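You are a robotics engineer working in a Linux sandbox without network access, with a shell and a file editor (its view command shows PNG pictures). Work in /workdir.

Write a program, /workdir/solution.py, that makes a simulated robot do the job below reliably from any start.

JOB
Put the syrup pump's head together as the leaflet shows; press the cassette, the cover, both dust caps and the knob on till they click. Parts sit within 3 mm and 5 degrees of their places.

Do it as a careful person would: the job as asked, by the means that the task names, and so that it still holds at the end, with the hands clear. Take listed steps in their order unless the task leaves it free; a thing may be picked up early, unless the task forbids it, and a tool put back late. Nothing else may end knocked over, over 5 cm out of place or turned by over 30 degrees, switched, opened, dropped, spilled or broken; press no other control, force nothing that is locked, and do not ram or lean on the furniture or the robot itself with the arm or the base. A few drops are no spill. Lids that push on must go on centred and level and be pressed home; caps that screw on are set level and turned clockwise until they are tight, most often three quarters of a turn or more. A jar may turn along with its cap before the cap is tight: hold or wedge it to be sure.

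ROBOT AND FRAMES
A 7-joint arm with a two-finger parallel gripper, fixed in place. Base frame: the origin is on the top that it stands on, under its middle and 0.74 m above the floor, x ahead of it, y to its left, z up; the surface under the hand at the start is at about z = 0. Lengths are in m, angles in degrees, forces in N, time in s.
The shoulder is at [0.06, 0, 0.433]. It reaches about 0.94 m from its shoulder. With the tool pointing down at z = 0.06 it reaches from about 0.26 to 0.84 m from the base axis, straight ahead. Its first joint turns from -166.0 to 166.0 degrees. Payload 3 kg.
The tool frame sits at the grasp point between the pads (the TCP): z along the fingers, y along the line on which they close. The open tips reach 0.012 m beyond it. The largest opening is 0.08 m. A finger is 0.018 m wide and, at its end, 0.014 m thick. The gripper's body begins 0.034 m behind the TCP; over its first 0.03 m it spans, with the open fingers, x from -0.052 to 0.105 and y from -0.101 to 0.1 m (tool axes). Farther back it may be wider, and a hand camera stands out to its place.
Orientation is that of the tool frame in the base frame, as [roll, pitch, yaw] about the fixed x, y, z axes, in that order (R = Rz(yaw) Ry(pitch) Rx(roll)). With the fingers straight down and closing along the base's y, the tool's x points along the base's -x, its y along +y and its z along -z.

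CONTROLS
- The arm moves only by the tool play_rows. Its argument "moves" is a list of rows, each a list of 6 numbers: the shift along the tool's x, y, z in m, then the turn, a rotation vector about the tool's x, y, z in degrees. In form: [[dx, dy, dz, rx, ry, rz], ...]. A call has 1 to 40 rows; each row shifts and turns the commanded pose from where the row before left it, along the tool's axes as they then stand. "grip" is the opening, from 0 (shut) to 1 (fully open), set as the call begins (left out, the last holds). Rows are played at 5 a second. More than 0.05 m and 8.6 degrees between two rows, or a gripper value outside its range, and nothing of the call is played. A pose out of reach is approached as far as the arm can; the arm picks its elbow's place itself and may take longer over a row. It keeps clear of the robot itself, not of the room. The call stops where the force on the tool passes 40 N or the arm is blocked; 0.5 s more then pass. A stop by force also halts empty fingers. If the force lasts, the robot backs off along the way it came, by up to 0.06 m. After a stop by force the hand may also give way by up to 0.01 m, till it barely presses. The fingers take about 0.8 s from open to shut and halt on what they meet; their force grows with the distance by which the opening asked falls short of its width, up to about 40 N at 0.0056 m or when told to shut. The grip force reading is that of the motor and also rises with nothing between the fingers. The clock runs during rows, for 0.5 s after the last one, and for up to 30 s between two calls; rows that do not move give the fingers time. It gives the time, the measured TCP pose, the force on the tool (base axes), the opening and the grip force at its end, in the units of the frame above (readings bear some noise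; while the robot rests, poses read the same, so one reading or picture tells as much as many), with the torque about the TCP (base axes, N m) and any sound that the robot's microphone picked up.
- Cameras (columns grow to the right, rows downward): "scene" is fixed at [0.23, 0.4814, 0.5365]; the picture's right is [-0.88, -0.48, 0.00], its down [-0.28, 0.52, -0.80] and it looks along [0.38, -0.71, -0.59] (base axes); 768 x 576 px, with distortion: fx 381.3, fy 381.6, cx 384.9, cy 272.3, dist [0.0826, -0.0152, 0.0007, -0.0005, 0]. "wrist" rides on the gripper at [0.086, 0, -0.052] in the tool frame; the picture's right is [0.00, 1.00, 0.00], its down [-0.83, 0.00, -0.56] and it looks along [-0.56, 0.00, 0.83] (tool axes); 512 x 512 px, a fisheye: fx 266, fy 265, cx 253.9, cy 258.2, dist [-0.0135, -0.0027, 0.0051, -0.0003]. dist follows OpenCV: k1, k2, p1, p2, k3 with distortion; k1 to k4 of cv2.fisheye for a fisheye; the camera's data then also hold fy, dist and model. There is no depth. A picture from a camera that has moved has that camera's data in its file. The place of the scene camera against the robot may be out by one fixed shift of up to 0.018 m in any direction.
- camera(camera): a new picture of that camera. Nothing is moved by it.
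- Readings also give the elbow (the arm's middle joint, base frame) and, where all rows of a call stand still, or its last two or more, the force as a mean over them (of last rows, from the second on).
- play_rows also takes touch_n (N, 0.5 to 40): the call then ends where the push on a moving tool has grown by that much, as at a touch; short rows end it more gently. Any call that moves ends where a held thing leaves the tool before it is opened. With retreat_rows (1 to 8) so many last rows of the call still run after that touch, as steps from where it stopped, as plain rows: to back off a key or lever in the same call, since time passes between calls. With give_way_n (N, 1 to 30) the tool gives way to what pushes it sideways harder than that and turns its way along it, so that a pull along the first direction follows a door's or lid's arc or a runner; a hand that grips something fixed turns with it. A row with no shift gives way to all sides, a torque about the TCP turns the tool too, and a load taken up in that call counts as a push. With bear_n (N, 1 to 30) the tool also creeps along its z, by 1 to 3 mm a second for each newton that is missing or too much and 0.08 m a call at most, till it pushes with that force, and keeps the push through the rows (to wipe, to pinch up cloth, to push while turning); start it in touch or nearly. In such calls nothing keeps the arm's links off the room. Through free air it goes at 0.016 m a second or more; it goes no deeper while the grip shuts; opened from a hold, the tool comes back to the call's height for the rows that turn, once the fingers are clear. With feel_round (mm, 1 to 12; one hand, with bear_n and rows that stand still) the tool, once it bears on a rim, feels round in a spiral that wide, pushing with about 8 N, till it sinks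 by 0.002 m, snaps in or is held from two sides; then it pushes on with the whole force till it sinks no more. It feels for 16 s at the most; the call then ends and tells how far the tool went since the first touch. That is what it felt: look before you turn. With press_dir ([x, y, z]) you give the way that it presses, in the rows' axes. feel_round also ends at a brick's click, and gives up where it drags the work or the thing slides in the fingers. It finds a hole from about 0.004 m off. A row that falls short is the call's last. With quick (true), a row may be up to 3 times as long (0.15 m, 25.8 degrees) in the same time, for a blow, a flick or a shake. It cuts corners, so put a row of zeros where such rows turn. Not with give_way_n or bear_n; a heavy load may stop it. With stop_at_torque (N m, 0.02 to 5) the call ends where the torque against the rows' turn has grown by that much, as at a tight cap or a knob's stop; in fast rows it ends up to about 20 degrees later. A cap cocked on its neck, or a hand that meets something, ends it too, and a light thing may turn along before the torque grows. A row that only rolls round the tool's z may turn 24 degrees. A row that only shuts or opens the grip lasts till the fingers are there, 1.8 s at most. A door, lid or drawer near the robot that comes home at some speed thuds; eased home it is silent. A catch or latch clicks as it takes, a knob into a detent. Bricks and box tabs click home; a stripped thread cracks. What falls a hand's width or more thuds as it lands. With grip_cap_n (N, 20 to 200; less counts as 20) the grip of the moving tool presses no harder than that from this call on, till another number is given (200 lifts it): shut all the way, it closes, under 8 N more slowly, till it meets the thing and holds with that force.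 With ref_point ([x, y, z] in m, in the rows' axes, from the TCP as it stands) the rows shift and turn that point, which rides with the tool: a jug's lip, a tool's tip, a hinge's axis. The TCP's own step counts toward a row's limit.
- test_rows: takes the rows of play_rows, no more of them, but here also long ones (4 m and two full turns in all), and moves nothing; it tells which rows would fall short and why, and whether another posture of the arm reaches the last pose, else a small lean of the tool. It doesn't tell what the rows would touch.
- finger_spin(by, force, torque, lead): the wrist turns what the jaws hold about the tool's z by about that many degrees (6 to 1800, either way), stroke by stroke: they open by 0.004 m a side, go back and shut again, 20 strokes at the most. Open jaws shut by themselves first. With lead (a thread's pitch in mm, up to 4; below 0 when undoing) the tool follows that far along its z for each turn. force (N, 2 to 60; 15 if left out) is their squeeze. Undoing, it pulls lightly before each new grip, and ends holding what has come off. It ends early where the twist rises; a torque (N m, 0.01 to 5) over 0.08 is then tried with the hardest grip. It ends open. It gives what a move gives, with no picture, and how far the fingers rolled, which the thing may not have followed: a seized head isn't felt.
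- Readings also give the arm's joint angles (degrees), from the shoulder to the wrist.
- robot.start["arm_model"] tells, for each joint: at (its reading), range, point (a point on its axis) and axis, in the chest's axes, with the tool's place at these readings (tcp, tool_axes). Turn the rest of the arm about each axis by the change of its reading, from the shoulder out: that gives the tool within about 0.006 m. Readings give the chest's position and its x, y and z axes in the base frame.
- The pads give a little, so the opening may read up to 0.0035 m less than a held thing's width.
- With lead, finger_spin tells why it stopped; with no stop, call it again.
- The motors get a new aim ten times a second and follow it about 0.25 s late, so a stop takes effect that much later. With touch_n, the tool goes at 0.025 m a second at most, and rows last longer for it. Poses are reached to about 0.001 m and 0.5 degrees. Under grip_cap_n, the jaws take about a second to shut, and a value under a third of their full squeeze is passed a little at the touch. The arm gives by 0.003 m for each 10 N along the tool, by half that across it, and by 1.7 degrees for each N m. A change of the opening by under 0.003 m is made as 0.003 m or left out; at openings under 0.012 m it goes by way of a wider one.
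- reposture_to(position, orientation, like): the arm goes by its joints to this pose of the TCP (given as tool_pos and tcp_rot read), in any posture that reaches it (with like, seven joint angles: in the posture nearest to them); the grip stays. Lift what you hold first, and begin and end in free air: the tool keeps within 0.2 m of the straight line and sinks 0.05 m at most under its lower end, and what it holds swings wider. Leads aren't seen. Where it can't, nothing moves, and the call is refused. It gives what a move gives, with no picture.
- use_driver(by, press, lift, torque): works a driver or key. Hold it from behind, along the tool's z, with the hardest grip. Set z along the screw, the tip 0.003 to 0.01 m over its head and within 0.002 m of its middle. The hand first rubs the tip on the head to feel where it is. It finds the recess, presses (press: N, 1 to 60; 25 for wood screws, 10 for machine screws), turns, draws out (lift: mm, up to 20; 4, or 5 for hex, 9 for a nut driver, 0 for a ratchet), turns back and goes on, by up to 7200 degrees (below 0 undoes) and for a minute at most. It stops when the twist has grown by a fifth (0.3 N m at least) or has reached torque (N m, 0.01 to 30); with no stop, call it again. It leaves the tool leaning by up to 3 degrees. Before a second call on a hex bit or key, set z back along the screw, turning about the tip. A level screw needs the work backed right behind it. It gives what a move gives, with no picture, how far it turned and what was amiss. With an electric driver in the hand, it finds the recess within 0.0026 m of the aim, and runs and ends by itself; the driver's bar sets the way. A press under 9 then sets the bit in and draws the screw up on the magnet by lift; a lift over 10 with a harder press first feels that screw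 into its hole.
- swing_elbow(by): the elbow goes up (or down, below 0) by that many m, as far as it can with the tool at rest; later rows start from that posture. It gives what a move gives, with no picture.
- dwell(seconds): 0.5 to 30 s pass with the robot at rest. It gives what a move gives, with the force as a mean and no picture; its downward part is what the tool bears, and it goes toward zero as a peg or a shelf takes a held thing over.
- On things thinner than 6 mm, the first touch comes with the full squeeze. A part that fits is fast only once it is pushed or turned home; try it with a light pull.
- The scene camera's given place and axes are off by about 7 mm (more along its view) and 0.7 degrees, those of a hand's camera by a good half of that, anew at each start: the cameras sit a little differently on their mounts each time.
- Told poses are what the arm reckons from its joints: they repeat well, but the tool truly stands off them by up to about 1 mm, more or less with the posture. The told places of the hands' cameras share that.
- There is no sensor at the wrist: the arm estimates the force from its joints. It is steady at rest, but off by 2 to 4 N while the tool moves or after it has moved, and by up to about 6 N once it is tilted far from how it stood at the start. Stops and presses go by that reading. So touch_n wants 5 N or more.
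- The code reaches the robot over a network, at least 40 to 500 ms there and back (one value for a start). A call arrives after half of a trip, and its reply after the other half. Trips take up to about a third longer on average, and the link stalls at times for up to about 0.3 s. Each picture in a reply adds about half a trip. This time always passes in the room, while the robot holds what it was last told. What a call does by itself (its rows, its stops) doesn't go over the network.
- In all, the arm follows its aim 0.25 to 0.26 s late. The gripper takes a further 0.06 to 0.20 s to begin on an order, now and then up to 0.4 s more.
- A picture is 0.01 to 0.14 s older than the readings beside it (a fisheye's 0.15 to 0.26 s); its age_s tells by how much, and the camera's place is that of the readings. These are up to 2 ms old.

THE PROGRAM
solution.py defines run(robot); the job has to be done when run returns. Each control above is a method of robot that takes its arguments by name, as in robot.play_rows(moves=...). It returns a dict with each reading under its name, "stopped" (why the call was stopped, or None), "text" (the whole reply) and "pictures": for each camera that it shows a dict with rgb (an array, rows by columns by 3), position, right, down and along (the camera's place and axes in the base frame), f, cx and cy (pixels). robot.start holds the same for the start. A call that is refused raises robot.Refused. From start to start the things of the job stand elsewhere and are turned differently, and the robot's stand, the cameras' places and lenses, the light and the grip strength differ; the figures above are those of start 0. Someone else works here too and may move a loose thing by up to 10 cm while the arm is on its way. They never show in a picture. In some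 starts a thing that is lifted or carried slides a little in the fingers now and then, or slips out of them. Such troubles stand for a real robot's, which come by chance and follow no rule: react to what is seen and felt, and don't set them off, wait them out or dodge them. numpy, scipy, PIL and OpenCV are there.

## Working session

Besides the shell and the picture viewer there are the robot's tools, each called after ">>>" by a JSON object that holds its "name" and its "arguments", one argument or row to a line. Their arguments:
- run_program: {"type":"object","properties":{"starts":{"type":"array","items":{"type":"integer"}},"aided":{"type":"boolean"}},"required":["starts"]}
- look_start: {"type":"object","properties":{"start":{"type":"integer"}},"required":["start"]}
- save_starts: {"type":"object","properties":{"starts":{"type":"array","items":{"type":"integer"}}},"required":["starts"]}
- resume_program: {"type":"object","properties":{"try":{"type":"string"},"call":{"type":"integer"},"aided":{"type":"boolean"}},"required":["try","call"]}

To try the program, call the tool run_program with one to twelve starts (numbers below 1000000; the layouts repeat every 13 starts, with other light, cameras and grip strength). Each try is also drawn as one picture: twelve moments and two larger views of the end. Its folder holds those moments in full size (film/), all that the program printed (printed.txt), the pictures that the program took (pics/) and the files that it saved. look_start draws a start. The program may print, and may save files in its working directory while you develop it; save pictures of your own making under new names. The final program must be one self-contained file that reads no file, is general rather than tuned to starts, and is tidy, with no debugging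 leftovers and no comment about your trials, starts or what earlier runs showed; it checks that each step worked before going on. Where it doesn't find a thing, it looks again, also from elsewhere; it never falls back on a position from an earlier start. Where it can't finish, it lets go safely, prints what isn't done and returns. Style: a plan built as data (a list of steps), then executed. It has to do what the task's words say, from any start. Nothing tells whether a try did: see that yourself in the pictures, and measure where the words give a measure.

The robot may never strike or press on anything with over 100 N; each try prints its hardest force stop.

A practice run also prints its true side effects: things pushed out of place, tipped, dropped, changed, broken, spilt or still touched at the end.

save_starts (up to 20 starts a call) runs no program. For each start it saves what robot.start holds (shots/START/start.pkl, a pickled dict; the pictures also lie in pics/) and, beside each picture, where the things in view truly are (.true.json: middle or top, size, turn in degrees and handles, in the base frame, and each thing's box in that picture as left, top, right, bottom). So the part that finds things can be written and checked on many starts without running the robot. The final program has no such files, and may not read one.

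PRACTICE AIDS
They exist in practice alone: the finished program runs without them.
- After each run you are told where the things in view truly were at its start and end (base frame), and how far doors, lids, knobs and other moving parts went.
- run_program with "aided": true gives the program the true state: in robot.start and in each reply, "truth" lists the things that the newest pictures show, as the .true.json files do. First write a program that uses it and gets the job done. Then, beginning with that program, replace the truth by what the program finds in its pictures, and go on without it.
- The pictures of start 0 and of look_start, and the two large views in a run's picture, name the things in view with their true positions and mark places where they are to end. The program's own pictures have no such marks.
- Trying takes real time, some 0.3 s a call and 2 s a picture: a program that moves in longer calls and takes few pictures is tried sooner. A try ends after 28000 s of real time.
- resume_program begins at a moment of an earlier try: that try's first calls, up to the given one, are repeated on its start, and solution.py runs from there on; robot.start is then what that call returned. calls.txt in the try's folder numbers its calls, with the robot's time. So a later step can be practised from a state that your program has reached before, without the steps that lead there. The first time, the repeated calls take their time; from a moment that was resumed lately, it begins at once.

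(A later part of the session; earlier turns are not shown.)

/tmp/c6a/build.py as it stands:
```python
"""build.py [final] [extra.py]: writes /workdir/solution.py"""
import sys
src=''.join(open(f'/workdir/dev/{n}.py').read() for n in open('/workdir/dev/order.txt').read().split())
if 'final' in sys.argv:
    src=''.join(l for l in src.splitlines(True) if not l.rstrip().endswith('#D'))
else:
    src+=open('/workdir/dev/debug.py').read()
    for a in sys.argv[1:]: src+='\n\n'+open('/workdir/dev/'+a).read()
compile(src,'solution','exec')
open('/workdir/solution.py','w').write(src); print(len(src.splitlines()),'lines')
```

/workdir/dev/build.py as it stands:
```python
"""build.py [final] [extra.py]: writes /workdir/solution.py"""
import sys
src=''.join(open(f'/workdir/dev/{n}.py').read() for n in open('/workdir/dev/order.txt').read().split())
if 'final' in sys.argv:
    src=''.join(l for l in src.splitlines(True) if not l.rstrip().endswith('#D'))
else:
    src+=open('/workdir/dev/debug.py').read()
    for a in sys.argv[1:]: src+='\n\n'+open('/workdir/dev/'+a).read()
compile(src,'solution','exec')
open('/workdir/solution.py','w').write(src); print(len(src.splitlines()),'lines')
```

>>> {"name": "run_program", "arguments": {
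  "starts": [104,106,107,110,112,25],
  "aided": true
}}

```text
start 104: the program crashed; ended at 5 s after 3 calls; force stops 0; side effects: none; picture: runs/021_start104/film.png
truly, at the start (base frame, m): pump drive middle [0.457, -0.07, 0.063], turned 179.0 degrees; pump rotor middle [0.632, -0.074, 0.027], turned 179.0 degrees; pump roller middle [0.729, 0.034, 0.019], turned 89.0 degrees; pump roller middle [0.675, 0.035, 0.019], turned 89.0 degrees; pump roller middle [0.62, 0.036, 0.019], turned 89.0 degrees; pump roller middle [0.565, 0.037, 0.019], turned 89.0 degrees; star plate middle [0.727, -0.076, 0.021], turned 179.0 degrees; tube cassette middle [0.252, -0.068, 0.035], turned 179.0 degrees; clear pump cover middle [0.195, 0.071, 0.023], turned 89.0 degrees; red dust cap middle [0.285, 0.069, 0.019], turned 89.0 degrees; yellow dust cap middle [0.34, 0.067, 0.019], turned 89.0 degrees; speed knob middle [0.42, 0.066, 0.019], turned 89.0 degrees; dosing pump leaflet middle [0.228, -0.306, 0.133], turned -178.0 degrees; green parts board middle [0.458, -0.01, 0.01], turned 179.0 degrees
truly, at the end (base frame, m): pump drive middle [0.457, -0.07, 0.063], turned 179.0 degrees; pump rotor middle [0.632, -0.074, 0.027], turned 179.0 degrees; pump roller middle [0.729, 0.034, 0.019], turned 89.0 degrees; pump roller middle [0.675, 0.035, 0.019], turned 89.0 degrees; pump roller middle [0.62, 0.036, 0.019], turned 89.0 degrees; pump roller middle [0.565, 0.037, 0.019], turned 89.0 degrees; star plate middle [0.727, -0.076, 0.021], turned 179.0 degrees; tube cassette middle [0.252, -0.068, 0.035], turned 179.0 degrees; clear pump cover middle [0.195, 0.071, 0.023], turned 89.0 degrees; red dust cap middle [0.285, 0.069, 0.019], turned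 89.0 degrees; yellow dust cap middle [0.34, 0.067, 0.019], turned 89.0 degrees; speed knob middle [0.42, 0.066, 0.019], turned 89.0 degrees; green parts board middle [0.458, -0.01, 0.01], turned 179.0 degrees; dosing pump leaflet middle [0.228, -0.306, 0.133], turned -178.0 degrees
Traceback (most recent call last):
  File "solution.py", line 1531, in run
    job.attempt("finding the parts", job.prepare)
    ~~~~~~~~~~~^^^^^^^^^^^^^^^^^^^^^^^^^^^^^^^^^^
  File "solution.py", line 1512, in attempt
    return action()
  File "solution.py", line 1213, in prepare
    self.find_drive()
    ~~~~~~~~~~~~~~~^^
  File "solution.py", line 1135, in find_drive
    for view in self.overviews():
                ~~~~~~~~~~~~~~^^
  File "solution.py", line 1129, in overviews
    if arm.can_face(pose) and self.get_to(pose):
                              ~~~~~~~~~~~^^^^^^
  File "solution.py", line 1087, in get_to
    reached = next((k for k in reversed(range(len(path))) if self.swing_to(path[k], points)), None)
  File "solution.py", line 1087, in <genexpr>
    reached = next((k for k in reversed(range(len(path))) if self.swing_to(path[k], points)), None)
                                                             ~~~~~~~~~~~~~^^^^^^^^^^^^^^^^^
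  File "solution.py", line 1060, in swing_to
    return arm.swing(pose, joints)
           ~~~~~~~~~^^^^^^^^^^^^^^
  File "solution.py", line 765, in swing
    print('  swung', joints.round(), 'OTHER' * (np.abs(joints - self.joints).max() > 15))  #D
                                     ~~~~~~~~^~~~~~~~~~~~~~~~~~~~~~~~~~~~~~~~~~~~~~~~~~~
TypeError: can't multiply sequence by non-int of type 'numpy.bool'

start 106: the program crashed; ended at 20 s after 12 calls; force stops 0; side effects: none; picture: runs/021_start106/film.png
truly, at the start (base frame, m): pump drive middle [0.477, -0.115, 0.063], turned -179.0 degrees; pump rotor middle [0.651, -0.113, 0.027], turned -179.0 degrees; pump roller middle [0.745, -0.001, 0.019], turned 91.0 degrees; pump roller middle [0.69, -0.002, 0.019], turned 91.0 degrees; pump roller middle [0.635, -0.003, 0.019], turned 91.0 degrees; pump roller middle [0.58, -0.004, 0.019], turned 91.0 degrees; star plate middle [0.746, -0.111, 0.021], turned -179.0 degrees; tube cassette middle [0.272, -0.12, 0.035], turned -179.0 degrees; clear pump cover middle [0.21, 0.016, 0.023], turned 91.0 degrees; red dust cap middle [0.3, 0.018, 0.019], turned 91.0 degrees; yellow dust cap middle [0.355, 0.018, 0.019], turned 91.0 degrees; speed knob middle [0.435, 0.019, 0.019], turned 91.0 degrees; green parts board middle [0.476, -0.055, 0.01], turned -179.0 degrees
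truly, at the end (base frame, m): pump drive middle [0.477, -0.115, 0.063], turned -179.0 degrees; pump rotor middle [0.651, -0.113, 0.027], turned -179.0 degrees; pump roller middle [0.745, -0.001, 0.019], turned 91.0 degrees; pump roller middle [0.69, -0.002, 0.019], turned 91.0 degrees; pump roller middle [0.635, -0.003, 0.019], turned 91.0 degrees; pump roller middle [0.58, -0.004, 0.019], turned 91.0 degrees; star plate middle [0.746, -0.111, 0.021], turned -179.0 degrees; tube cassette middle [0.272, -0.12, 0.035], turned -179.0 degrees; clear pump cover middle [0.21, 0.016, 0.023], turned 91.0 degrees; red dust cap middle [0.3, 0.018, 0.019], turned 91.0 degrees; yellow dust cap middle [0.355, 0.018, 0.019], turned 91.0 degrees; speed knob middle [0.435, 0.019, 0.019], turned 91.0 degrees; green parts board middle [0.476, -0.055, 0.01], turned -179.0 degrees; dosing pump leaflet middle [0.198, -0.336, 0.133], turned 177.0 degrees
Traceback (most recent call last):
  File "solution.py", line 1531, in run
    job.attempt("finding the parts", job.prepare)
    ~~~~~~~~~~~^^^^^^^^^^^^^^^^^^^^^^^^^^^^^^^^^^
  File "solution.py", line 1512, in attempt
    return action()
  File "solution.py", line 1214, in prepare
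    self.calibrate()
    ~~~~~~~~~~~~~~^^
  File "solution.py", line 1155, in calibrate
    self.travel(arm.eased(pose))
    ~~~~~~~~~~~^^^^^^^^^^^^^^^^^
  File "solution.py", line 1101, in travel
    if not any(map(self.get_to, goals)):
           ~~~^^^^^^^^^^^^^^^^^^^^^^^^^
  File "solution.py", line 1087, in get_to
    reached = next((k for k in reversed(range(len(path))) if self.swing_to(path[k], points)), None)
  File "solution.py", line 1087, in <genexpr>
    reached = next((k for k in reversed(range(len(path))) if self.swing_to(path[k], points)), None)
                                                             ~~~~~~~~~~~~~^^^^^^^^^^^^^^^^^
  File "solution.py", line 1060, in swing_to
    return arm.swing(pose, joints)
           ~~~~~~~~~^^^^^^^^^^^^^^
  File "solution.py", line 765, in swing
    print('  swung', joints.round(), 'OTHER' * (np.abs(joints - self.joints).max() > 15))  #D
                                     ~~~~~~~~^~~~~~~~~~~~~~~~~~~~~~~~~~~~~~~~~~~~~~~~~~~
TypeError: can't multiply sequence by non-int of type 'numpy.bool'

start 107: the program crashed; ended at 5 s after 3 calls; force stops 0; side effects: none; picture: runs/021_start107/film.png
truly, at the start (base frame, m): pump drive middle [0.461, -0.075, 0.063], turned 180.0 degrees; pump rotor middle [0.636, -0.076, 0.027], turned 180.0 degrees; pump roller middle [0.732, 0.033, 0.019], turned 90.0 degrees; pump roller middle [0.677, 0.034, 0.019], turned 90.0 degrees; pump roller middle [0.622, 0.034, 0.019], turned 90.0 degrees; pump roller middle [0.567, 0.034, 0.019], turned 90.0 degrees; star plate middle [0.731, -0.077, 0.021], turned 180.0 degrees; tube cassette middle [0.256, -0.075, 0.035], turned 180.0 degrees; clear pump cover middle [0.197, 0.062, 0.023], turned 90.0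 degrees; red dust cap middle [0.287, 0.062, 0.019], turned 90.0 degrees; yellow dust cap middle [0.342, 0.061, 0.019], turned 90.0 degrees; speed knob middle [0.422, 0.061, 0.019], turned 90.0 degrees; green parts board middle [0.461, -0.015, 0.01], turned 180.0 degrees
truly, at the end (base frame, m): pump drive middle [0.461, -0.075, 0.063], turned 180.0 degrees; pump rotor middle [0.636, -0.076, 0.027], turned 180.0 degrees; pump roller middle [0.732, 0.033, 0.019], turned 90.0 degrees; pump roller middle [0.677, 0.034, 0.019], turned 90.0 degrees; pump roller middle [0.622, 0.034, 0.019], turned 90.0 degrees; pump roller middle [0.567, 0.034, 0.019], turned 90.0 degrees; star plate middle [0.731, -0.077, 0.021], turned 180.0 degrees; tube cassette middle [0.256, -0.075, 0.035], turned 180.0 degrees; clear pump cover middle [0.197, 0.062, 0.023], turned 90.0 degrees; red dust cap middle [0.287, 0.062, 0.019], turned 90.0 degrees; yellow dust cap middle [0.342, 0.061, 0.019], turned 90.0 degrees; speed knob middle [0.422, 0.061, 0.019], turned 90.0 degrees; green parts board middle [0.461, -0.015, 0.01], turned 180.0 degrees
Traceback (most recent call last):
  File "solution.py", line 1531, in run
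    job.attempt("finding the parts", job.prepare)
    ~~~~~~~~~~~^^^^^^^^^^^^^^^^^^^^^^^^^^^^^^^^^^
  File "solution.py", line 1512, in attempt
    return action()
  File "solution.py", line 1213, in prepare
    self.find_drive()
    ~~~~~~~~~~~~~~~^^
  File "solution.py", line 1135, in find_drive
    for view in self.overviews():
                ~~~~~~~~~~~~~~^^
  File "solution.py", line 1129, in overviews
    if arm.can_face(pose) and self.get_to(pose):
                              ~~~~~~~~~~~^^^^^^
  File "solution.py", line 1087, in get_to
    reached = next((k for k in reversed(range(len(path))) if self.swing_to(path[k], points)), None)
  File "solution.py", line 1087, in <genexpr>
    reached = next((k for k in reversed(range(len(path))) if self.swing_to(path[k], points)), None)
                                                             ~~~~~~~~~~~~~^^^^^^^^^^^^^^^^^
  File "solution.py", line 1060, in swing_to
    return arm.swing(pose, joints)
           ~~~~~~~~~^^^^^^^^^^^^^^
  File "solution.py", line 765, in swing
    print('  swung', joints.round(), 'OTHER' * (np.abs(joints - self.joints).max() > 15))  #D
                                     ~~~~~~~~^~~~~~~~~~~~~~~~~~~~~~~~~~~~~~~~~~~~~~~~~~~
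TypeError: can't multiply sequence by non-int of type 'numpy.bool'

start 110: the program crashed; ended at 4 s after 3 calls; force stops 0; side effects: none; picture: runs/021_start110/film.png
truly, at the start (base frame, m): pump drive middle [0.301, -0.414, 0.063], turned 135.0 degrees; pump rotor middle [0.424, -0.537, 0.027], turned 135.0 degrees; pump roller middle [0.569, -0.527, 0.019], turned 45.0 degrees; pump roller middle [0.53, -0.488, 0.019], turned 45.0 degrees; pump roller middle [0.491, -0.449, 0.019], turned 45.0 degrees; pump roller middle [0.453, -0.41, 0.019], turned 45.0 degrees; star plate middle [0.491, -0.605, 0.021], turned 135.0 degrees; tube cassette middle [0.154, -0.27, 0.035], turned 135.0 degrees; clear pump cover middle [0.209, -0.131, 0.023], turned 45.0 degrees; red dust cap middle [0.272, -0.194, 0.019], turned 45.0 degrees; yellow dust cap middle [0.311, -0.233, 0.019], turned 45.0 degrees; speed knob middle [0.368, -0.29, 0.019], turned 45.0 degrees; green parts board middle [0.343, -0.371, 0.01], turned 135.0 degrees
truly, at the end (base frame, m): pump drive middle [0.301, -0.414, 0.063], turned 135.0 degrees; pump rotor middle [0.424, -0.537, 0.027], turned 135.0 degrees; pump roller middle [0.569, -0.527, 0.019], turned 45.0 degrees; pump roller middle [0.53, -0.488, 0.019], turned 45.0 degrees; pump roller middle [0.491, -0.449, 0.019], turned 45.0 degrees; pump roller middle [0.453, -0.41, 0.019], turned 45.0 degrees; star plate middle [0.491, -0.605, 0.021], turned 135.0 degrees; tube cassette middle [0.154, -0.27, 0.035], turned 135.0 degrees; clear pump cover middle [0.209, -0.131, 0.023], turned 45.0 degrees; red dust cap middle [0.272, -0.194, 0.019], turned 45.0 degrees; yellow dust cap middle [0.311, -0.233,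 0.019], turned 45.0 degrees; speed knob middle [0.368, -0.29, 0.019], turned 45.0 degrees; green parts board middle [0.343, -0.371, 0.01], turned 135.0 degrees
Traceback (most recent call last):
  File "solution.py", line 1531, in run
    job.attempt("finding the parts", job.prepare)
    ~~~~~~~~~~~^^^^^^^^^^^^^^^^^^^^^^^^^^^^^^^^^^
  File "solution.py", line 1512, in attempt
    return action()
  File "solution.py", line 1213, in prepare
    self.find_drive()
    ~~~~~~~~~~~~~~~^^
  File "solution.py", line 1135, in find_drive
    for view in self.overviews():
                ~~~~~~~~~~~~~~^^
  File "solution.py", line 1129, in overviews
    if arm.can_face(pose) and self.get_to(pose):
                              ~~~~~~~~~~~^^^^^^
  File "solution.py", line 1087, in get_to
    reached = next((k for k in reversed(range(len(path))) if self.swing_to(path[k], points)), None)
  File "solution.py", line 1087, in <genexpr>
    reached = next((k for k in reversed(range(len(path))) if self.swing_to(path[k], points)), None)
                                                             ~~~~~~~~~~~~~^^^^^^^^^^^^^^^^^
  File "solution.py", line 1060, in swing_to
    return arm.swing(pose, joints)
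           ~~~~~~~~~^^^^^^^^^^^^^^
  File "solution.py", line 765, in swing
    print('  swung', joints.round(), 'OTHER' * (np.abs(joints - self.joints).max() > 15))  #D
                                     ~~~~~~~~^~~~~~~~~~~~~~~~~~~~~~~~~~~~~~~~~~~~~~~~~~~
TypeError: can't multiply sequence by non-int of type 'numpy.bool'

start 112: the program crashed; ended at 12 s after 9 calls; force stops 0; side effects: none; picture: runs/021_start112/film.png
truly, at the start (base frame, m): pump drive middle [0.469, -0.069, 0.063], turned 179.0 degrees; pump rotor middle [0.644, -0.072, 0.027], turned 179.0 degrees; pump roller middle [0.742, 0.035, 0.019], turned 89.0 degrees; pump roller middle [0.687, 0.037, 0.019], turned 89.0 degrees; pump roller middle [0.632, 0.038, 0.019], turned 89.0 degrees; pump roller middle [0.577, 0.039, 0.019], turned 89.0 degrees; star plate middle [0.739, -0.075, 0.021], turned 179.0 degrees; tube cassette middle [0.264, -0.066, 0.035], turned 179.0 degrees; clear pump cover middle [0.207, 0.072, 0.023], turned 89.0 degrees; red dust cap middle [0.297, 0.07, 0.019], turned 89.0 degrees; yellow dust cap middle [0.352, 0.069, 0.019], turned 89.0 degrees; speed knob middle [0.432, 0.067, 0.019], turned 89.0 degrees; green parts board middle [0.471, -0.009, 0.01], turned 179.0 degrees
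truly, at the end (base frame, m): pump drive middle [0.469, -0.069, 0.063], turned 179.0 degrees; pump rotor middle [0.644, -0.072, 0.027], turned 179.0 degrees; pump roller middle [0.742, 0.035, 0.019], turned 89.0 degrees; pump roller middle [0.687, 0.037, 0.019], turned 89.0 degrees; pump roller middle [0.632, 0.038, 0.019], turned 89.0 degrees; pump roller middle [0.577, 0.039, 0.019], turned 89.0 degrees; star plate middle [0.739, -0.075, 0.021], turned 179.0 degrees; tube cassette middle [0.264, -0.066, 0.035], turned 179.0 degrees; clear pump cover middle [0.207, 0.072, 0.023], turned 89.0 degrees; red dust cap middle [0.297, 0.07, 0.019], turned 89.0 degrees; yellow dust cap middle [0.352, 0.069, 0.019], turned 89.0 degrees; speed knob middle [0.432, 0.067, 0.019], turned 89.0 degrees; green parts board middle [0.471, -0.009, 0.01], turned 179.0 degrees; dosing pump leaflet middle [0.135, -0.298, 0.133], turned -175.0 degrees
Traceback (most recent call last):
  File "solution.py", line 1531, in run
    job.attempt("finding the parts", job.prepare)
    ~~~~~~~~~~~^^^^^^^^^^^^^^^^^^^^^^^^^^^^^^^^^^
  File "solution.py", line 1512, in attempt
    return action()
  File "solution.py", line 1214, in prepare
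    self.calibrate()
    ~~~~~~~~~~~~~~^^
  File "solution.py", line 1155, in calibrate
    self.travel(arm.eased(pose))
    ~~~~~~~~~~~^^^^^^^^^^^^^^^^^
  File "solution.py", line 1101, in travel
    if not any(map(self.get_to, goals)):
           ~~~^^^^^^^^^^^^^^^^^^^^^^^^^
  File "solution.py", line 1087, in get_to
    reached = next((k for k in reversed(range(len(path))) if self.swing_to(path[k], points)), None)
  File "solution.py", line 1087, in <genexpr>
    reached = next((k for k in reversed(range(len(path))) if self.swing_to(path[k], points)), None)
                                                             ~~~~~~~~~~~~~^^^^^^^^^^^^^^^^^
  File "solution.py", line 1060, in swing_to
    return arm.swing(pose, joints)
           ~~~~~~~~~^^^^^^^^^^^^^^
  File "solution.py", line 765, in swing
    print('  swung', joints.round(), 'OTHER' * (np.abs(joints - self.joints).max() > 15))  #D
                                     ~~~~~~~~^~~~~~~~~~~~~~~~~~~~~~~~~~~~~~~~~~~~~~~~~~~
TypeError: can't multiply sequence by non-int of type 'numpy.bool'

start 25: the program crashed; ended at 17 s after 12 calls; force stops 0; side effects: none; picture: runs/021_start25/film.png
truly, at the start (base frame, m): pump drive middle [0.453, -0.124, 0.063], turned 180.0 degrees; pump rotor middle [0.628, -0.125, 0.027], turned 180.0 degrees; pump roller middle [0.724, -0.015, 0.019], turned 90.0 degrees; pump roller middle [0.669, -0.015, 0.019], turned 90.0 degrees; pump roller middle [0.614, -0.015, 0.019], turned 90.0 degrees; pump roller middle [0.559, -0.014, 0.019], turned 90.0 degrees; star plate middle [0.723, -0.125, 0.021], turned 180.0 degrees; tube cassette middle [0.248, -0.125, 0.035], turned 180.0 degrees; clear pump cover middle [0.189, 0.013, 0.023], turned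 90.0 degrees; red dust cap middle [0.279, 0.012, 0.019], turned 90.0 degrees; yellow dust cap middle [0.334, 0.012, 0.019], turned 90.0 degrees; speed knob middle [0.414, 0.011, 0.019], turned 90.0 degrees; green parts board middle [0.453, -0.064, 0.01], turned 180.0 degrees
truly, at the end (base frame, m): pump drive middle [0.453, -0.124, 0.063], turned 180.0 degrees; pump rotor middle [0.628, -0.125, 0.027], turned 180.0 degrees; pump roller middle [0.724, -0.015, 0.019], turned 90.0 degrees; pump roller middle [0.669, -0.015, 0.019], turned 90.0 degrees; pump roller middle [0.614, -0.015, 0.019], turned 90.0 degrees; pump roller middle [0.559, -0.014, 0.019], turned 90.0 degrees; star plate middle [0.723, -0.125, 0.021], turned 180.0 degrees; tube cassette middle [0.248, -0.125, 0.035], turned 180.0 degrees; clear pump cover middle [0.189, 0.013, 0.023], turned 90.0 degrees; red dust cap middle [0.279, 0.012, 0.019], turned 90.0 degrees; yellow dust cap middle [0.334, 0.012, 0.019], turned 90.0 degrees; speed knob middle [0.414, 0.011, 0.019], turned 90.0 degrees; green parts board middle [0.453, -0.064, 0.01], turned 180.0 degrees; dosing pump leaflet middle [0.239, -0.352, 0.133], turned 175.0 degrees
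Traceback (most recent call last):
  File "solution.py", line 1531, in run
    job.attempt("finding the parts", job.prepare)
    ~~~~~~~~~~~^^^^^^^^^^^^^^^^^^^^^^^^^^^^^^^^^^
  File "solution.py", line 1512, in attempt
    return action()
  File "solution.py", line 1214, in prepare
    self.calibrate()
    ~~~~~~~~~~~~~~^^
  File "solution.py", line 1155, in calibrate
    self.travel(arm.eased(pose))
    ~~~~~~~~~~~^^^^^^^^^^^^^^^^^
  File "solution.py", line 1101, in travel
    if not any(map(self.get_to, goals)):
           ~~~^^^^^^^^^^^^^^^^^^^^^^^^^
  File "solution.py", line 1087, in get_to
    reached = next((k for k in reversed(range(len(path))) if self.swing_to(path[k], points)), None)
  File "solution.py", line 1087, in <genexpr>
    reached = next((k for k in reversed(range(len(path))) if self.swing_to(path[k], points)), None)
                                                             ~~~~~~~~~~~~~^^^^^^^^^^^^^^^^^
  File "solution.py", line 1060, in swing_to
    return arm.swing(pose, joints)
           ~~~~~~~~~^^^^^^^^^^^^^^
  File "solution.py", line 765, in swing
    print('  swung', joints.round(), 'OTHER' * (np.abs(joints - self.joints).max() > 15))  #D
                                     ~~~~~~~~^~~~~~~~~~~~~~~~~~~~~~~~~~~~~~~~~~~~~~~~~~~
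TypeError: can't multiply sequence by non-int of type 'numpy.bool'
```

```bash
cd /workdir/dev; sed -i "s/'OTHER' \* (np.abs/'OTHER' * bool(np.abs/" v_arm.py; python3 build.py; rm -rf ../runs/021_*; python3 -m pyflakes ../solution.py 2>&1 | head
```

```text
1582 lines
python3.13: No module named pyflakes
```

>>> {"name": "run_program", "arguments": {
  "starts": [112],
  "aided": true
}}

```text
start 112: the program ran to its end; ended at 905 s after 560 calls; force stops 0; side effects: none; picture: runs/022_start112/film.png
truly, at the start (base frame, m): pump drive middle [0.469, -0.069, 0.063], turned 179.0 degrees; pump rotor middle [0.644, -0.072, 0.027], turned 179.0 degrees; pump roller middle [0.742, 0.035, 0.019], turned 89.0 degrees; pump roller middle [0.687, 0.037, 0.019], turned 89.0 degrees; pump roller middle [0.632, 0.038, 0.019], turned 89.0 degrees; pump roller middle [0.577, 0.039, 0.019], turned 89.0 degrees; star plate middle [0.739, -0.075, 0.021], turned 179.0 degrees; tube cassette middle [0.264, -0.066, 0.035], turned 179.0 degrees; clear pump cover middle [0.207, 0.072, 0.023], turned 89.0 degrees; red dust cap middle [0.297, 0.07, 0.019], turned 89.0 degrees; yellow dust cap middle [0.352, 0.069, 0.019], turned 89.0 degrees; speed knob middle [0.432, 0.067, 0.019], turned 89.0 degrees; green parts board middle [0.471, -0.009, 0.01], turned 179.0 degrees
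truly, at the end (base frame, m): pump drive middle [0.469, -0.069, 0.063], turned 179.0 degrees; pump rotor middle [0.491, -0.082, 0.091], turned 178.0 degrees; pump roller middle [0.505, -0.096, 0.088], turned 89.0 degrees; pump roller middle [0.506, -0.068, 0.088], turned -46.0 degrees; pump roller middle [0.478, -0.067, 0.088], turned 92.0 degrees; star plate middle [0.492, -0.082, 0.099], turned 178.0 degrees; tube cassette middle [0.491, -0.073, 0.097], turned 179.0 degrees; clear pump cover middle [0.491, -0.081, 0.117], turned 167.0 degrees; red dust cap middle [0.367, 0.011, 0.017], turned 16.0 degrees; yellow dust cap middle [0.352, 0.069, 0.019], turned 89.0 degrees; speed knob middle [0.432, 0.067, 0.019], turned 89.0 degrees; green parts board middle [0.471, -0.009, 0.01], turned 179.0 degrees
fourth roller onto its pin: the arm can't get there
cover onto the cassette: the cover is not where it was
cover onto the cassette: the cover is not where it was
cover onto the cassette: the hand has no room round the cover
cover onto the cassette: the cover slipped out of the fingers
red cap onto the red port: the red cap slipped out of the fingers
red cap onto the red port: no red cap is to be seen
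red cap onto the red port: no red cap is to be seen
red cap onto the red port: no red cap is to be seen
red cap onto the red port: no red cap is to be seen
red cap onto the red port: no red cap is to be seen
Stopped: gave up after 6 tries. Not done: red cap onto the red port; yellow cap onto the yellow port; knob onto the spindle
```

```bash
cd /workdir/runs; f=022_start112/log.txt; grep -c swung $f; grep -c OTHER $f; grep -c refused $f; n=$(grep -n "can't get there" $f | head -1 | cut -d: -f1); sed -n "$((n-7)),$((n+12))p" $f | cut -c1-250; n=$(grep -n "== cover" $f | head -1 | cut -d: -f1); echo; sed -n "$n,\$p" $f | grep -v '^  gap' | sed 's/ F\[[^]]*\]//' | cut -c1-200 | head -150
```

```text
121
2
18
   . t262.0 p[576.7  39.9  25.6] e[-0.1  0.6 -0.5] r[ 0.1 -0.1 -0. ] F[0.8 1.4 0.1] o25.7 J[32, 49, -21, 123, 8, 15, 101]
   . t264.1 p[576.7  39.9  25.6] e[-0.1  0.6 -0.5] r[ 0.1 -0.1 -0. ] F[0.5 1.3 0. ] o14.8 J[32, 49, -21, 123, 8, 15, 101]
   . t265.7 p[576.2  41.6  35. ] e[-0.6  0.7 -0.9] r[ 0.1 -0.1 -0. ] F[ 0.9 -0.4 -0.5] o14.8 J[33, 48, -22, 124, 8, 15, 101]
   . t274.2 p[441.  -32.3 133.4] e[-0.3  0.3 -0.2] r[ 0.1  0.  -0.1] F[0.6 0.6 0.3] o14.8 J[-83, 47, 62, 145, -58, 43, -106]
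   view 47 [pump roller in tool [ 0.8 -0.9  6.4] tilt 0]
  base (491.39 -81.47 73.61 yaw -179.25 tilt 0.00) -> (491.94 -81.04 73.93 yaw 179.45 tilt 0.00) 0.7
  no way to (478.35 -67.16 132.46 yaw 134.42 tilt 14.90)
fourth roller onto its pin: the arm can't get there
== fourth roller onto its pin
   . t276.9 p[441.  -31.9 163.9] e[0.  0.4 0.5] r[0.  0.1 0. ] F[ 0.9 -0.1 -0.3] o14.8 J[-88, 45, 69, 147, -53, 46, -108]
   . t281.4 p[492.3  33.2 114.7] e[0. 0. 0.] r[0. 0. 0.] F[ 0.9 -1.2 -1.2] o14.8 J[-19, 28, 17, 153, -6, -12, -32]
  swung [-18.  28.  16. 153.  -6. -12. -31.] 
   . t285.7 p[553.2 112.3  45.6] e[0. 0. 0.] r[0. 0. 0.] F[-0.5  0.6 -0.6] o14.8 J[38, 44, -19, 126, 0, 18, 114]
  swung [ 35.  44. -18. 126.  -5.  18. 118.] 
   . t288.7 p[554.  113.   27.9] e[0.8 0.7 6.3] r[ 0.   0.1 -0. ] F[1.4 0.5 0.6] o14.8 J[46, 50, -25, 124, 19, 18, 101] stopped in row 12: the force on the tool changed by as much as was asked; the commanded pose now lies on the row's line, as far al
   . t290.5 p[554.  113.   27.8] e[ 0.   0.  -0.1] r[-0.  0. -0.] F[1.4 0.8 0.4] o20.8 J[46, 50, -24, 124, 19, 18, 101]
   . t292.5 p[553.9 112.9  63.1] e[-0.1 -0.1  0.2] r[-0.  0. -0.] F[-0.4  0.4 -1.5] o20.8 J[48, 45, -28, 127, 18, 20, 101]
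   . t294.8 p[602.4  62.2  65.3] e[0. 0. 0.] r[0. 0. 0.] F[ 0.3 -0.2 -0.1] o20.8 J[7, 41, -1, 122, 1, 17, 52]
  swung [  7.  41.   0. 122.   0.  17.  53.] 
   view 48

== cover onto the cassette
   . t457.4 p[257.6 120.3  71.3] e[0. 0. 0.] r[0. 0. 0.] o66.0 J[33, 27, -4, 172, -8, -12, -6]
  swung [ 31.  27.  -0. 172.   0. -12. -12.] 
   . t458.7 p[258.5 120.6  66.5] e[0.6 0.2 0.4] r[-0.2 -0.  -0.2] o66.0 J[35, 29, -5, 172, -7, -16, -6]
   view 74
   . t461.1 p[258.5 120.6  66.5] e[0. 0. 0.] r[ 0. -0.  0.] o30.9 J[35, 29, -5, 172, -7, -16, -6]
  grasp (0.00 0.00 26.00 yaw 45.00 tilt 20.00)
   . t466.3 p[213.4  76.8  58.7] e[0. 0. 0.] r[0. 0. 0.] o30.9 J[39, 29, -7, 172, -2, 1, -190]
  swung [  40.   29.   -7.  172.    1.    1. -191.] 
  grasp (0.00 0.00 26.00 yaw 30.00 tilt 20.00)
   . t467.7 p[213.4  76.8  63.8] e[ 0.  0. -0.] r[-0.5 -0.1  0. ] o30.9 J[40, 27, -8, 172, -2, 4, -189]
   . t468.9 p[214.6  75.   58.7] e[0. 0. 0.] r[0. 0. 0.] o30.9 J[28, 28, -2, 172, -4, 2, -179]
  swung [  28.   28.   -1.  172.    0.    2. -182.] 
   view 75
  part (207.51 71.27 10.46 yaw 178.75 tilt 0.00) -> (207.50 71.28 11.49 yaw 178.75 tilt 0.00) [-0.7   0.03] [0.81, 0.19, 0.22]
cover onto the cassette: the cover is not where it was
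== cover onto the cassette
   . t471.1 p[214.5  75.   58.7] e[-0.1  0.   0. ] r[0.1 0.  0.1] o38.0 J[27, 28, -2, 172, -4, 2, -179]
   . t472.9 p[214.6  75.4  89.1] e[0.1 0.4 0.4] r[0.  0.  0.1] o38.0 J[25, 19, 0, 172, -4, 16, -179]
   . t477.8 p[257.8 119.9  67.1] e[0. 0. 0.] r[0. 0. 0.] o38.0 J[30, 29, 2, 172, 3, -16, -15]
  swung [ 31.  29.  -0. 172.   0. -17. -13.] 
   view 76
cover onto the cassette: the cover is not where it was
== cover onto the cassette
   . t480.0 p[257.8 119.9  67. ] e[ 0.   0.  -0.1] r[-0.  0.  0.] o45.0 J[30, 29, 2, 172, 3, -16, -15]
   . t481.8 p[258.  119.8  96.4] e[ 0.2 -0.1 -0.6] r[ 0.1 -0.3  0. ] o45.0 J[32, 17, 0, 172, 4, 3, -15]
   . t485.1 p[667.7 -82.2 160.2] e[0. 0. 0.] r[0. 0. 0.] o45.0 J[-7, 35, -1, 112, 1, 33, 83]
  swung [ -8.  35.   0. 112.   0.  33.  84.] 
   view 77
  loose [('knob', 431, 66, 10, 1.83), ('red cap', 297, 70, 10, 1.75), ('yellow cap', 352, 68, 10, 1.63)]
   . t488.5 p[340.5  -1.7 160. ] e[0. 0. 0.] r[0. 0. 0.] o45.0 J[-3, 1, 2, 172, 0, 12, 1]
  swung [ -0.   1.  -0. 172.  -0.  13.   1.] 
   view 78
  loose [('knob', 430, 66, 10, 1.86), ('red cap', 296, 69, 10, 1.76), ('cover', 187, -22, 10, 1.67), ('yellow cap', 351, 68, 10, 1.64)]
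   . t491.0 p[256.8 -23.1  66.1] e[0. 0. 0.] r[0. 0. 0.] o45.0 J[-7, 26, -1, 172, -3, -3, -3]
  swung [ -7.  26.   0. 172.  -0.  -2.  -6.] 
   view 79
   . t493.4 p[257.  -23.   66.2] e[0.2 0.1 0.1] r[-0.  0. -0.] o30.9 J[-7, 26, -1, 172, -3, -3, -3]
  grasp (0.00 0.00 26.00 yaw 0.00 tilt 30.00)
   . t496.4 p[235.3 -22.2  78.2] e[0. 0. 0.] r[0. 0. 0.] o30.9 J[-12, 22, 2, 172, -2, 11, -73]
  swung [-11.  22.   3. 172.   0.  11. -75.] 
   . t497.8 p[233.9 -22.3  67. ] e[0. 0. 0.] r[0. 0. 0.] o30.9 J[-16, 26, 5, 172, 0, 5, -84]
  swung [-16.  25.   5. 172.  -0.   5. -84.] 
  no way to (200.24 -21.15 56.43 yaw 178.81 tilt 30.00)
  grasp (0.00 0.00 26.00 yaw -15.00 tilt 30.00)
  refused (231.27 -22.45 67.00 yaw 80.17 tilt 23.13) [-14.52  25.56   3.81 172.18  -0.31   5.4  -90.6 ]
   . t499.3 p[233.6 -22.3  67.3] e[0. 0. 0.] r[0. 0. 0.] o30.9 J[-16, 25, 5, 172, 0, 5, -84]
  swung [-16.  26.   5. 172.  -0.   5. -84.] 
  refused (231.27 -22.45 67.00 yaw 80.17 tilt 23.13) [-14.52  25.56   3.81 172.18  -0.31   5.4  -90.6 ]
  no way to (199.77 -24.24 56.43 yaw 163.81 tilt 30.00)
  grasp (0.00 0.00 26.00 yaw -30.00 tilt 30.00)
  refused (230.41 -22.74 67.30 yaw 79.93 tilt 23.84) [-15.39  25.44   4.24 171.96  -0.22   6.45 -90.88]
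   . t500.8 p[233.6 -22.3  67.3] e[0. 0. 0.] r[0. 0. 0.] o30.9 J[-16, 25, 5, 172, 0, 5, -84]
  swung [-16.  25.   5. 172.  -0.   5. -84.] 
  refused (230.41 -22.74 67.30 yaw 79.93 tilt 23.84) [-15.39  25.44   4.24 171.96  -0.22   6.45 -90.88]
  no way to (198.51 -27.11 56.43 yaw 148.81 tilt 30.00)
  grasp (0.00 0.00 26.00 yaw -45.00 tilt 30.00)
  refused (229.48 -23.11 67.30 yaw 79.78 tilt 23.45) [-17.01  25.56   4.98 172.31  -0.4    5.58 -91.44]
   . t502.3 p[233.6 -22.3  67.3] e[0. 0. 0.] r[0. 0. 0.] o30.9 J[-16, 25, 5, 172, 0, 5, -84]
  swung [-16.  25.   5. 172.  -0.   5. -84.] 
  refused (229.48 -23.11 67.30 yaw 79.78 tilt 23.45) [-17.01  25.56   4.98 172.31  -0.4    5.58 -91.44]
  no way to (196.55 -29.56 56.43 yaw 133.81 tilt 30.00)
  grasp (0.00 0.00 26.00 yaw -30.00 tilt 25.00)
  refused (230.27 -22.65 67.30 yaw 79.90 tilt 23.96) [-15.14  25.42   4.12 171.91  -0.19   6.63 -90.75]
   . t503.8 p[233.6 -22.3  67.3] e[0. 0. 0.] r[0. 0. 0.] o30.9 J[-16, 25, 5, 172, 0, 5, -84]
  swung [-16.  25.   5. 172.  -0.   5. -84.] 
  refused (230.27 -22.65 67.30 yaw 79.90 tilt 23.96) [-15.14  25.42   4.12 171.91  -0.19   6.63 -90.75]
  no way to (196.92 -26.15 57.39 yaw 148.50 tilt 28.78)
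  grasp (0.00 0.00 26.00 yaw 0.00 tilt 25.00)
  refused (231.25 -22.22 67.30 yaw 80.15 tilt 23.29) [-13.42  25.42   3.28 172.12  -0.23   5.76 -90.08]
   . t505.3 p[233.6 -22.3  67.3] e[0. 0. 0.] r[0. 0. 0.] o30.9 J[-16, 25, 5, 172, 0, 5, -84]
  swung [-16.  25.   5. 172.  -0.   5. -84.] 
  refused (231.25 -22.22 67.30 yaw 80.15 tilt 23.29) [-13.42  25.42   3.28 172.12  -0.23   5.76 -90.08]
  no way to (198.38 -21.11 57.39 yaw 178.93 tilt 28.97)
  grasp (0.00 0.00 26.00 yaw -15.00 tilt 25.00)
  refused (230.86 -22.41 67.30 yaw 80.06 tilt 23.15) [-14.23  25.46   3.65 172.25  -0.3    5.44 -90.36]
   . t506.8 p[233.6 -22.3  67.3] e[0. 0. 0.] r[0. 0. 0.] o30.9 J[-16, 25, 5, 172, 0, 5, -84]
  swung [-16.  25.   5. 172.  -0.   5. -84.] 
  refused (230.86 -22.41 67.30 yaw 80.06 tilt 23.15) [-14.23  25.46   3.65 172.25  -0.3    5.44 -90.36]
  no way to (197.98 -23.73 57.39 yaw 163.71 tilt 28.98)
  grasp (0.00 0.00 26.00 yaw -30.00 tilt 20.00)
  refused (230.12 -22.56 67.30 yaw 79.90 tilt 23.17) [-15.41  25.52   4.23 172.36  -0.37   5.3  -90.74]
   . t508.4 p[233.6 -22.3  67.3] e[0. 0. 0.] r[0. 0. 0.] o30.9 J[-16, 25, 5, 172, 0, 5, -84]
  swung [-16.  25.   5. 172.  -0.   5. -84.] 
  refused (230.12 -22.56 67.30 yaw 79.90 tilt 23.17) [-15.41  25.52   4.23 172.36  -0.37   5.3  -90.74]
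  no way to (195.27 -25.15 58.20 yaw 148.18 tilt 29.56)
  grasp (0.00 0.00 26.00 yaw 0.00 tilt 20.00)
  refused (231.12 -22.22 67.30 yaw 80.15 tilt 23.24) [-13.57  25.43   3.35 172.17  -0.25   5.65 -90.15]
   . t510.0 p[233.6 -22.3  67.3] e[0. 0. 0.] r[0. 0. 0.] o30.9 J[-16, 25, 5, 172, 0, 5, -84]
  swung [-16.  25.   5. 172.  -0.   5. -84.] 
  refused (231.12 -22.22 67.30 yaw 80.15 tilt 23.24) [-13.57  25.43   3.35 172.17  -0.25   5.65 -90.15]
  no way to (196.45 -21.07 58.20 yaw 179.05 tilt 29.94)
  grasp (0.00 0.00 26.00 yaw -15.00 tilt 20.00)
  refused (230.72 -22.37 67.30 yaw 80.05 tilt 23.22) [-14.41  25.47   3.75 172.24  -0.3    5.51 -90.42]
   . t511.6 p[233.6 -22.3  67.3] e[0. 0. 0.] r[0. 0. 0.] o30.9 J[-16, 25, 5, 172, 0, 5, -84]
  swung [-16.  25.   5. 172.  -0.   5. -84.] 
  refused (230.72 -22.37 67.30 yaw 80.05 tilt 23.22) [-14.41  25.47   3.75 172.24  -0.3    5.51 -90.42]
  no way to (196.13 -23.19 58.20 yaw 163.61 tilt 29.96)
cover onto the cassette: the hand has no room round the cover
== cover onto the cassette
   . t514.0 p[233.6 -22.3  67.2] e[ 0.   0.  -0.1] r[ 0.  0. -0.] o38.0 J[-16, 25, 5, 172, 0, 5, -84]
   . t515.8 p[233.5 -22.2  97.3] e[-0.1  0.1  0.1] r[-0.1 -0.1  0. ] o38.0 J[-17, 16, 6, 172, 0, 19, -84]
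   . t518.7 p[258.2 -22.6  66. ] e[0. 0. 0.] r[0. 0. 0.] o38.0 J[-6, 26, 0, 172, 2, -2, -6]
  swung [ -6.  26.   0. 172.  -0.  -2.  -5.] 
   view 80
   . t521.0 p[258.2 -22.5  66. ] e[0.  0.1 0. ] r[ 0.1 -0.   0.2] o30.9 J[-6, 26, 0, 172, 2, -2, -7]
  grasp (0.00 0.00 26.00 yaw 0.00 tilt 30.00)
   . t524.1 p[234.9 -22.1  72.8] e[0. 0. 0.] r[0. 0. 0.] o30.9 J[-14, 24, 4, 172, -2, 7, -79]
  swung [-14.  24.   4. 172.  -0.   8. -80.] 
   . t525.4 p[232.1 -22.2  61.8] e[0. 0. 0.] r[0. 0. 0.] o30.9 J[-18, 28, 4, 172, -5, 2, -86]
  swung [-18.  27.   5. 172.  -1.   2. -89.] 
  no way to (199.99 -21.56 56.13 yaw 178.81 tilt 30.00)
  grasp (0.00 0.00 26.00 yaw -15.00 tilt 30.00)
   . t527.3 p[231.4 -21.9 121.5] e[0. 0. 0.] r[0. 0. 0.] o30.9 J[-13, 10, 4, 172, 5, 29, -91]
  swung [-12.  10.   3. 172.   6.  30. -92.] 
   . t530.1 p[199.4 -25.2  56.1] e[0. 0. 0.] r[0. 0. 0.] o30.9 J[-18, 30, 3, 171, -4, 9, -174]
  swung [ -16.   29.    3.  171.   -0.    9. -177.] 
   view 81
  part (187.99 -21.31 9.35 yaw 178.81 tilt 0.00) -> (188.07 -21.07 10.05 yaw 178.81 tilt 0.00) [0.02 0.13] [0.72, 0.94, 0.93]
   . t533.5 p[188.  -20.8  36.3] e[-0.1  0.3  0.2] r[-0.1 -0.1 -0.2] o30.9 J[-16, 36, 2, 170, -5, 4, -174]
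   . t535.3 p[188.  -20.8  36.2] e[-0.1  0.3  0.1] r[-0.1 -0.1 -0.2] o20.5 J[-16, 36, 2, 170, -5, 4, -174]
   . t536.9 p[190.7 -20.8  45.2] e[-0.3  1.1 -0. ] r[-0.1 -0.1 -0.2] o20.5 J[-17, 33, 2, 171, -5, 6, -173]
   . t538.4 p[190.5 -20.8  50.4] e[-0.5  1.1  0.2] r[-0.1 -0.1 -0.2] o20.5 J[-17, 32, 2, 172, -5, 6, -173]
   . t540.5 p[196.7 -16.5  50.8] e[0. 0. 0.] r[0. 0. 0.] o0.0 J[-26, 32, 8, 172, 0, 6, -170] stopped: the held thing left the tool; the commanded pose is now the measured one
  swung [ -91.   37.   40.  172.  -11.   -1. -118.] OTHER
cover onto the cassette: the cover slipped out of the fingers
== cover onto the cassette
   . t542.8 p[197.  -16.1  50.8] e[0.3 0.4 0. ] r[-0.4 -0.   0.2] o6.0 J[-26, 32, 8, 172, 0, 5, -170]
   . t544.6 p[197.8 -15.3  80.3] e[ 0.8  0.8 -0.5] r[-0.2  0.2 -0.1] o6.0 J[-27, 23, 11, 172, 1, 19, -168]
   . t546.4 p[207.1 -22.2  92.7] e[0. 0. 0.] r[0. 0. 0.] o6.0 J[-38, 20, 18, 173, 17, 20, -157]
  swung [ -36.   19.   17.  173.   19.   21. -158.] 
  no way to (258.40 -50.24 140.00 yaw -28.51 tilt 25.00)
   . t548.0 p[192.4 -14.1 111.7] e[0. 0. 0.] r[0. 0. 0.] o6.0 J[-25, 14, 10, 173, 11, 31, -151]
  swung [ -24.   14.   10.  173.   12.   32. -152.] 
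   . t549.2 p[178.8  -7.1 121.1] e[0. 0. 0.] r[0. 0. 0.] o6.0 J[-13, 13, 4, 172, 7, 38, -148]
  swung [ -13.   14.    4.  172.    7.   39. -148.] 
  no way to (135.38 16.58 140.00 yaw 151.49 tilt 45.00)
   . t550.3 p[178.7  -7.1 122.9] e[0. 0. 0.] r[0. 0. 0.] o6.0 J[-13, 13, 4, 172, 7, 39, -148]
  swung [ -13.   13.    4.  172.    7.   39. -148.] 
  no way to (230.31 44.68 140.00 yaw 61.49 tilt 32.00)
   . t551.6 p[178.7  -7.2 125.6] e[0. 0. 0.] r[0. 0. 0.] o6.0 J[-13, 12, 4, 172, 7, 40, -148]
  swung [ -13.   12.    4.  173.    7.   40. -148.] 
  no way to (258.40 -50.24 190.00 yaw -28.51 tilt 28.00)
  no posture (135.38 16.58 190.00 yaw 151.49 tilt 45.00)
   . t552.9 p[178.4  -7.  131.7] e[0. 0. 0.] r[0. 0. 0.] o6.0 J[-13, 11, 4, 172, 7, 42, -147]
  swung [ -12.   11.    3.  172.    7.   42. -148.] 
  no way to (230.31 44.68 190.00 yaw 61.49 tilt 35.00)
   . t554.9 p[178.5  -7.1 131.6] e[0. 0. 0.] r[0. 0. 0.] o6.0 J[-13, 11, 4, 172, 7, 42, -147]
  swung [ -12.   11.    3.  172.    7.   42. -148.] 
  no way to (163.48 -78.34 140.00 yaw -118.51 tilt 43.00)
```

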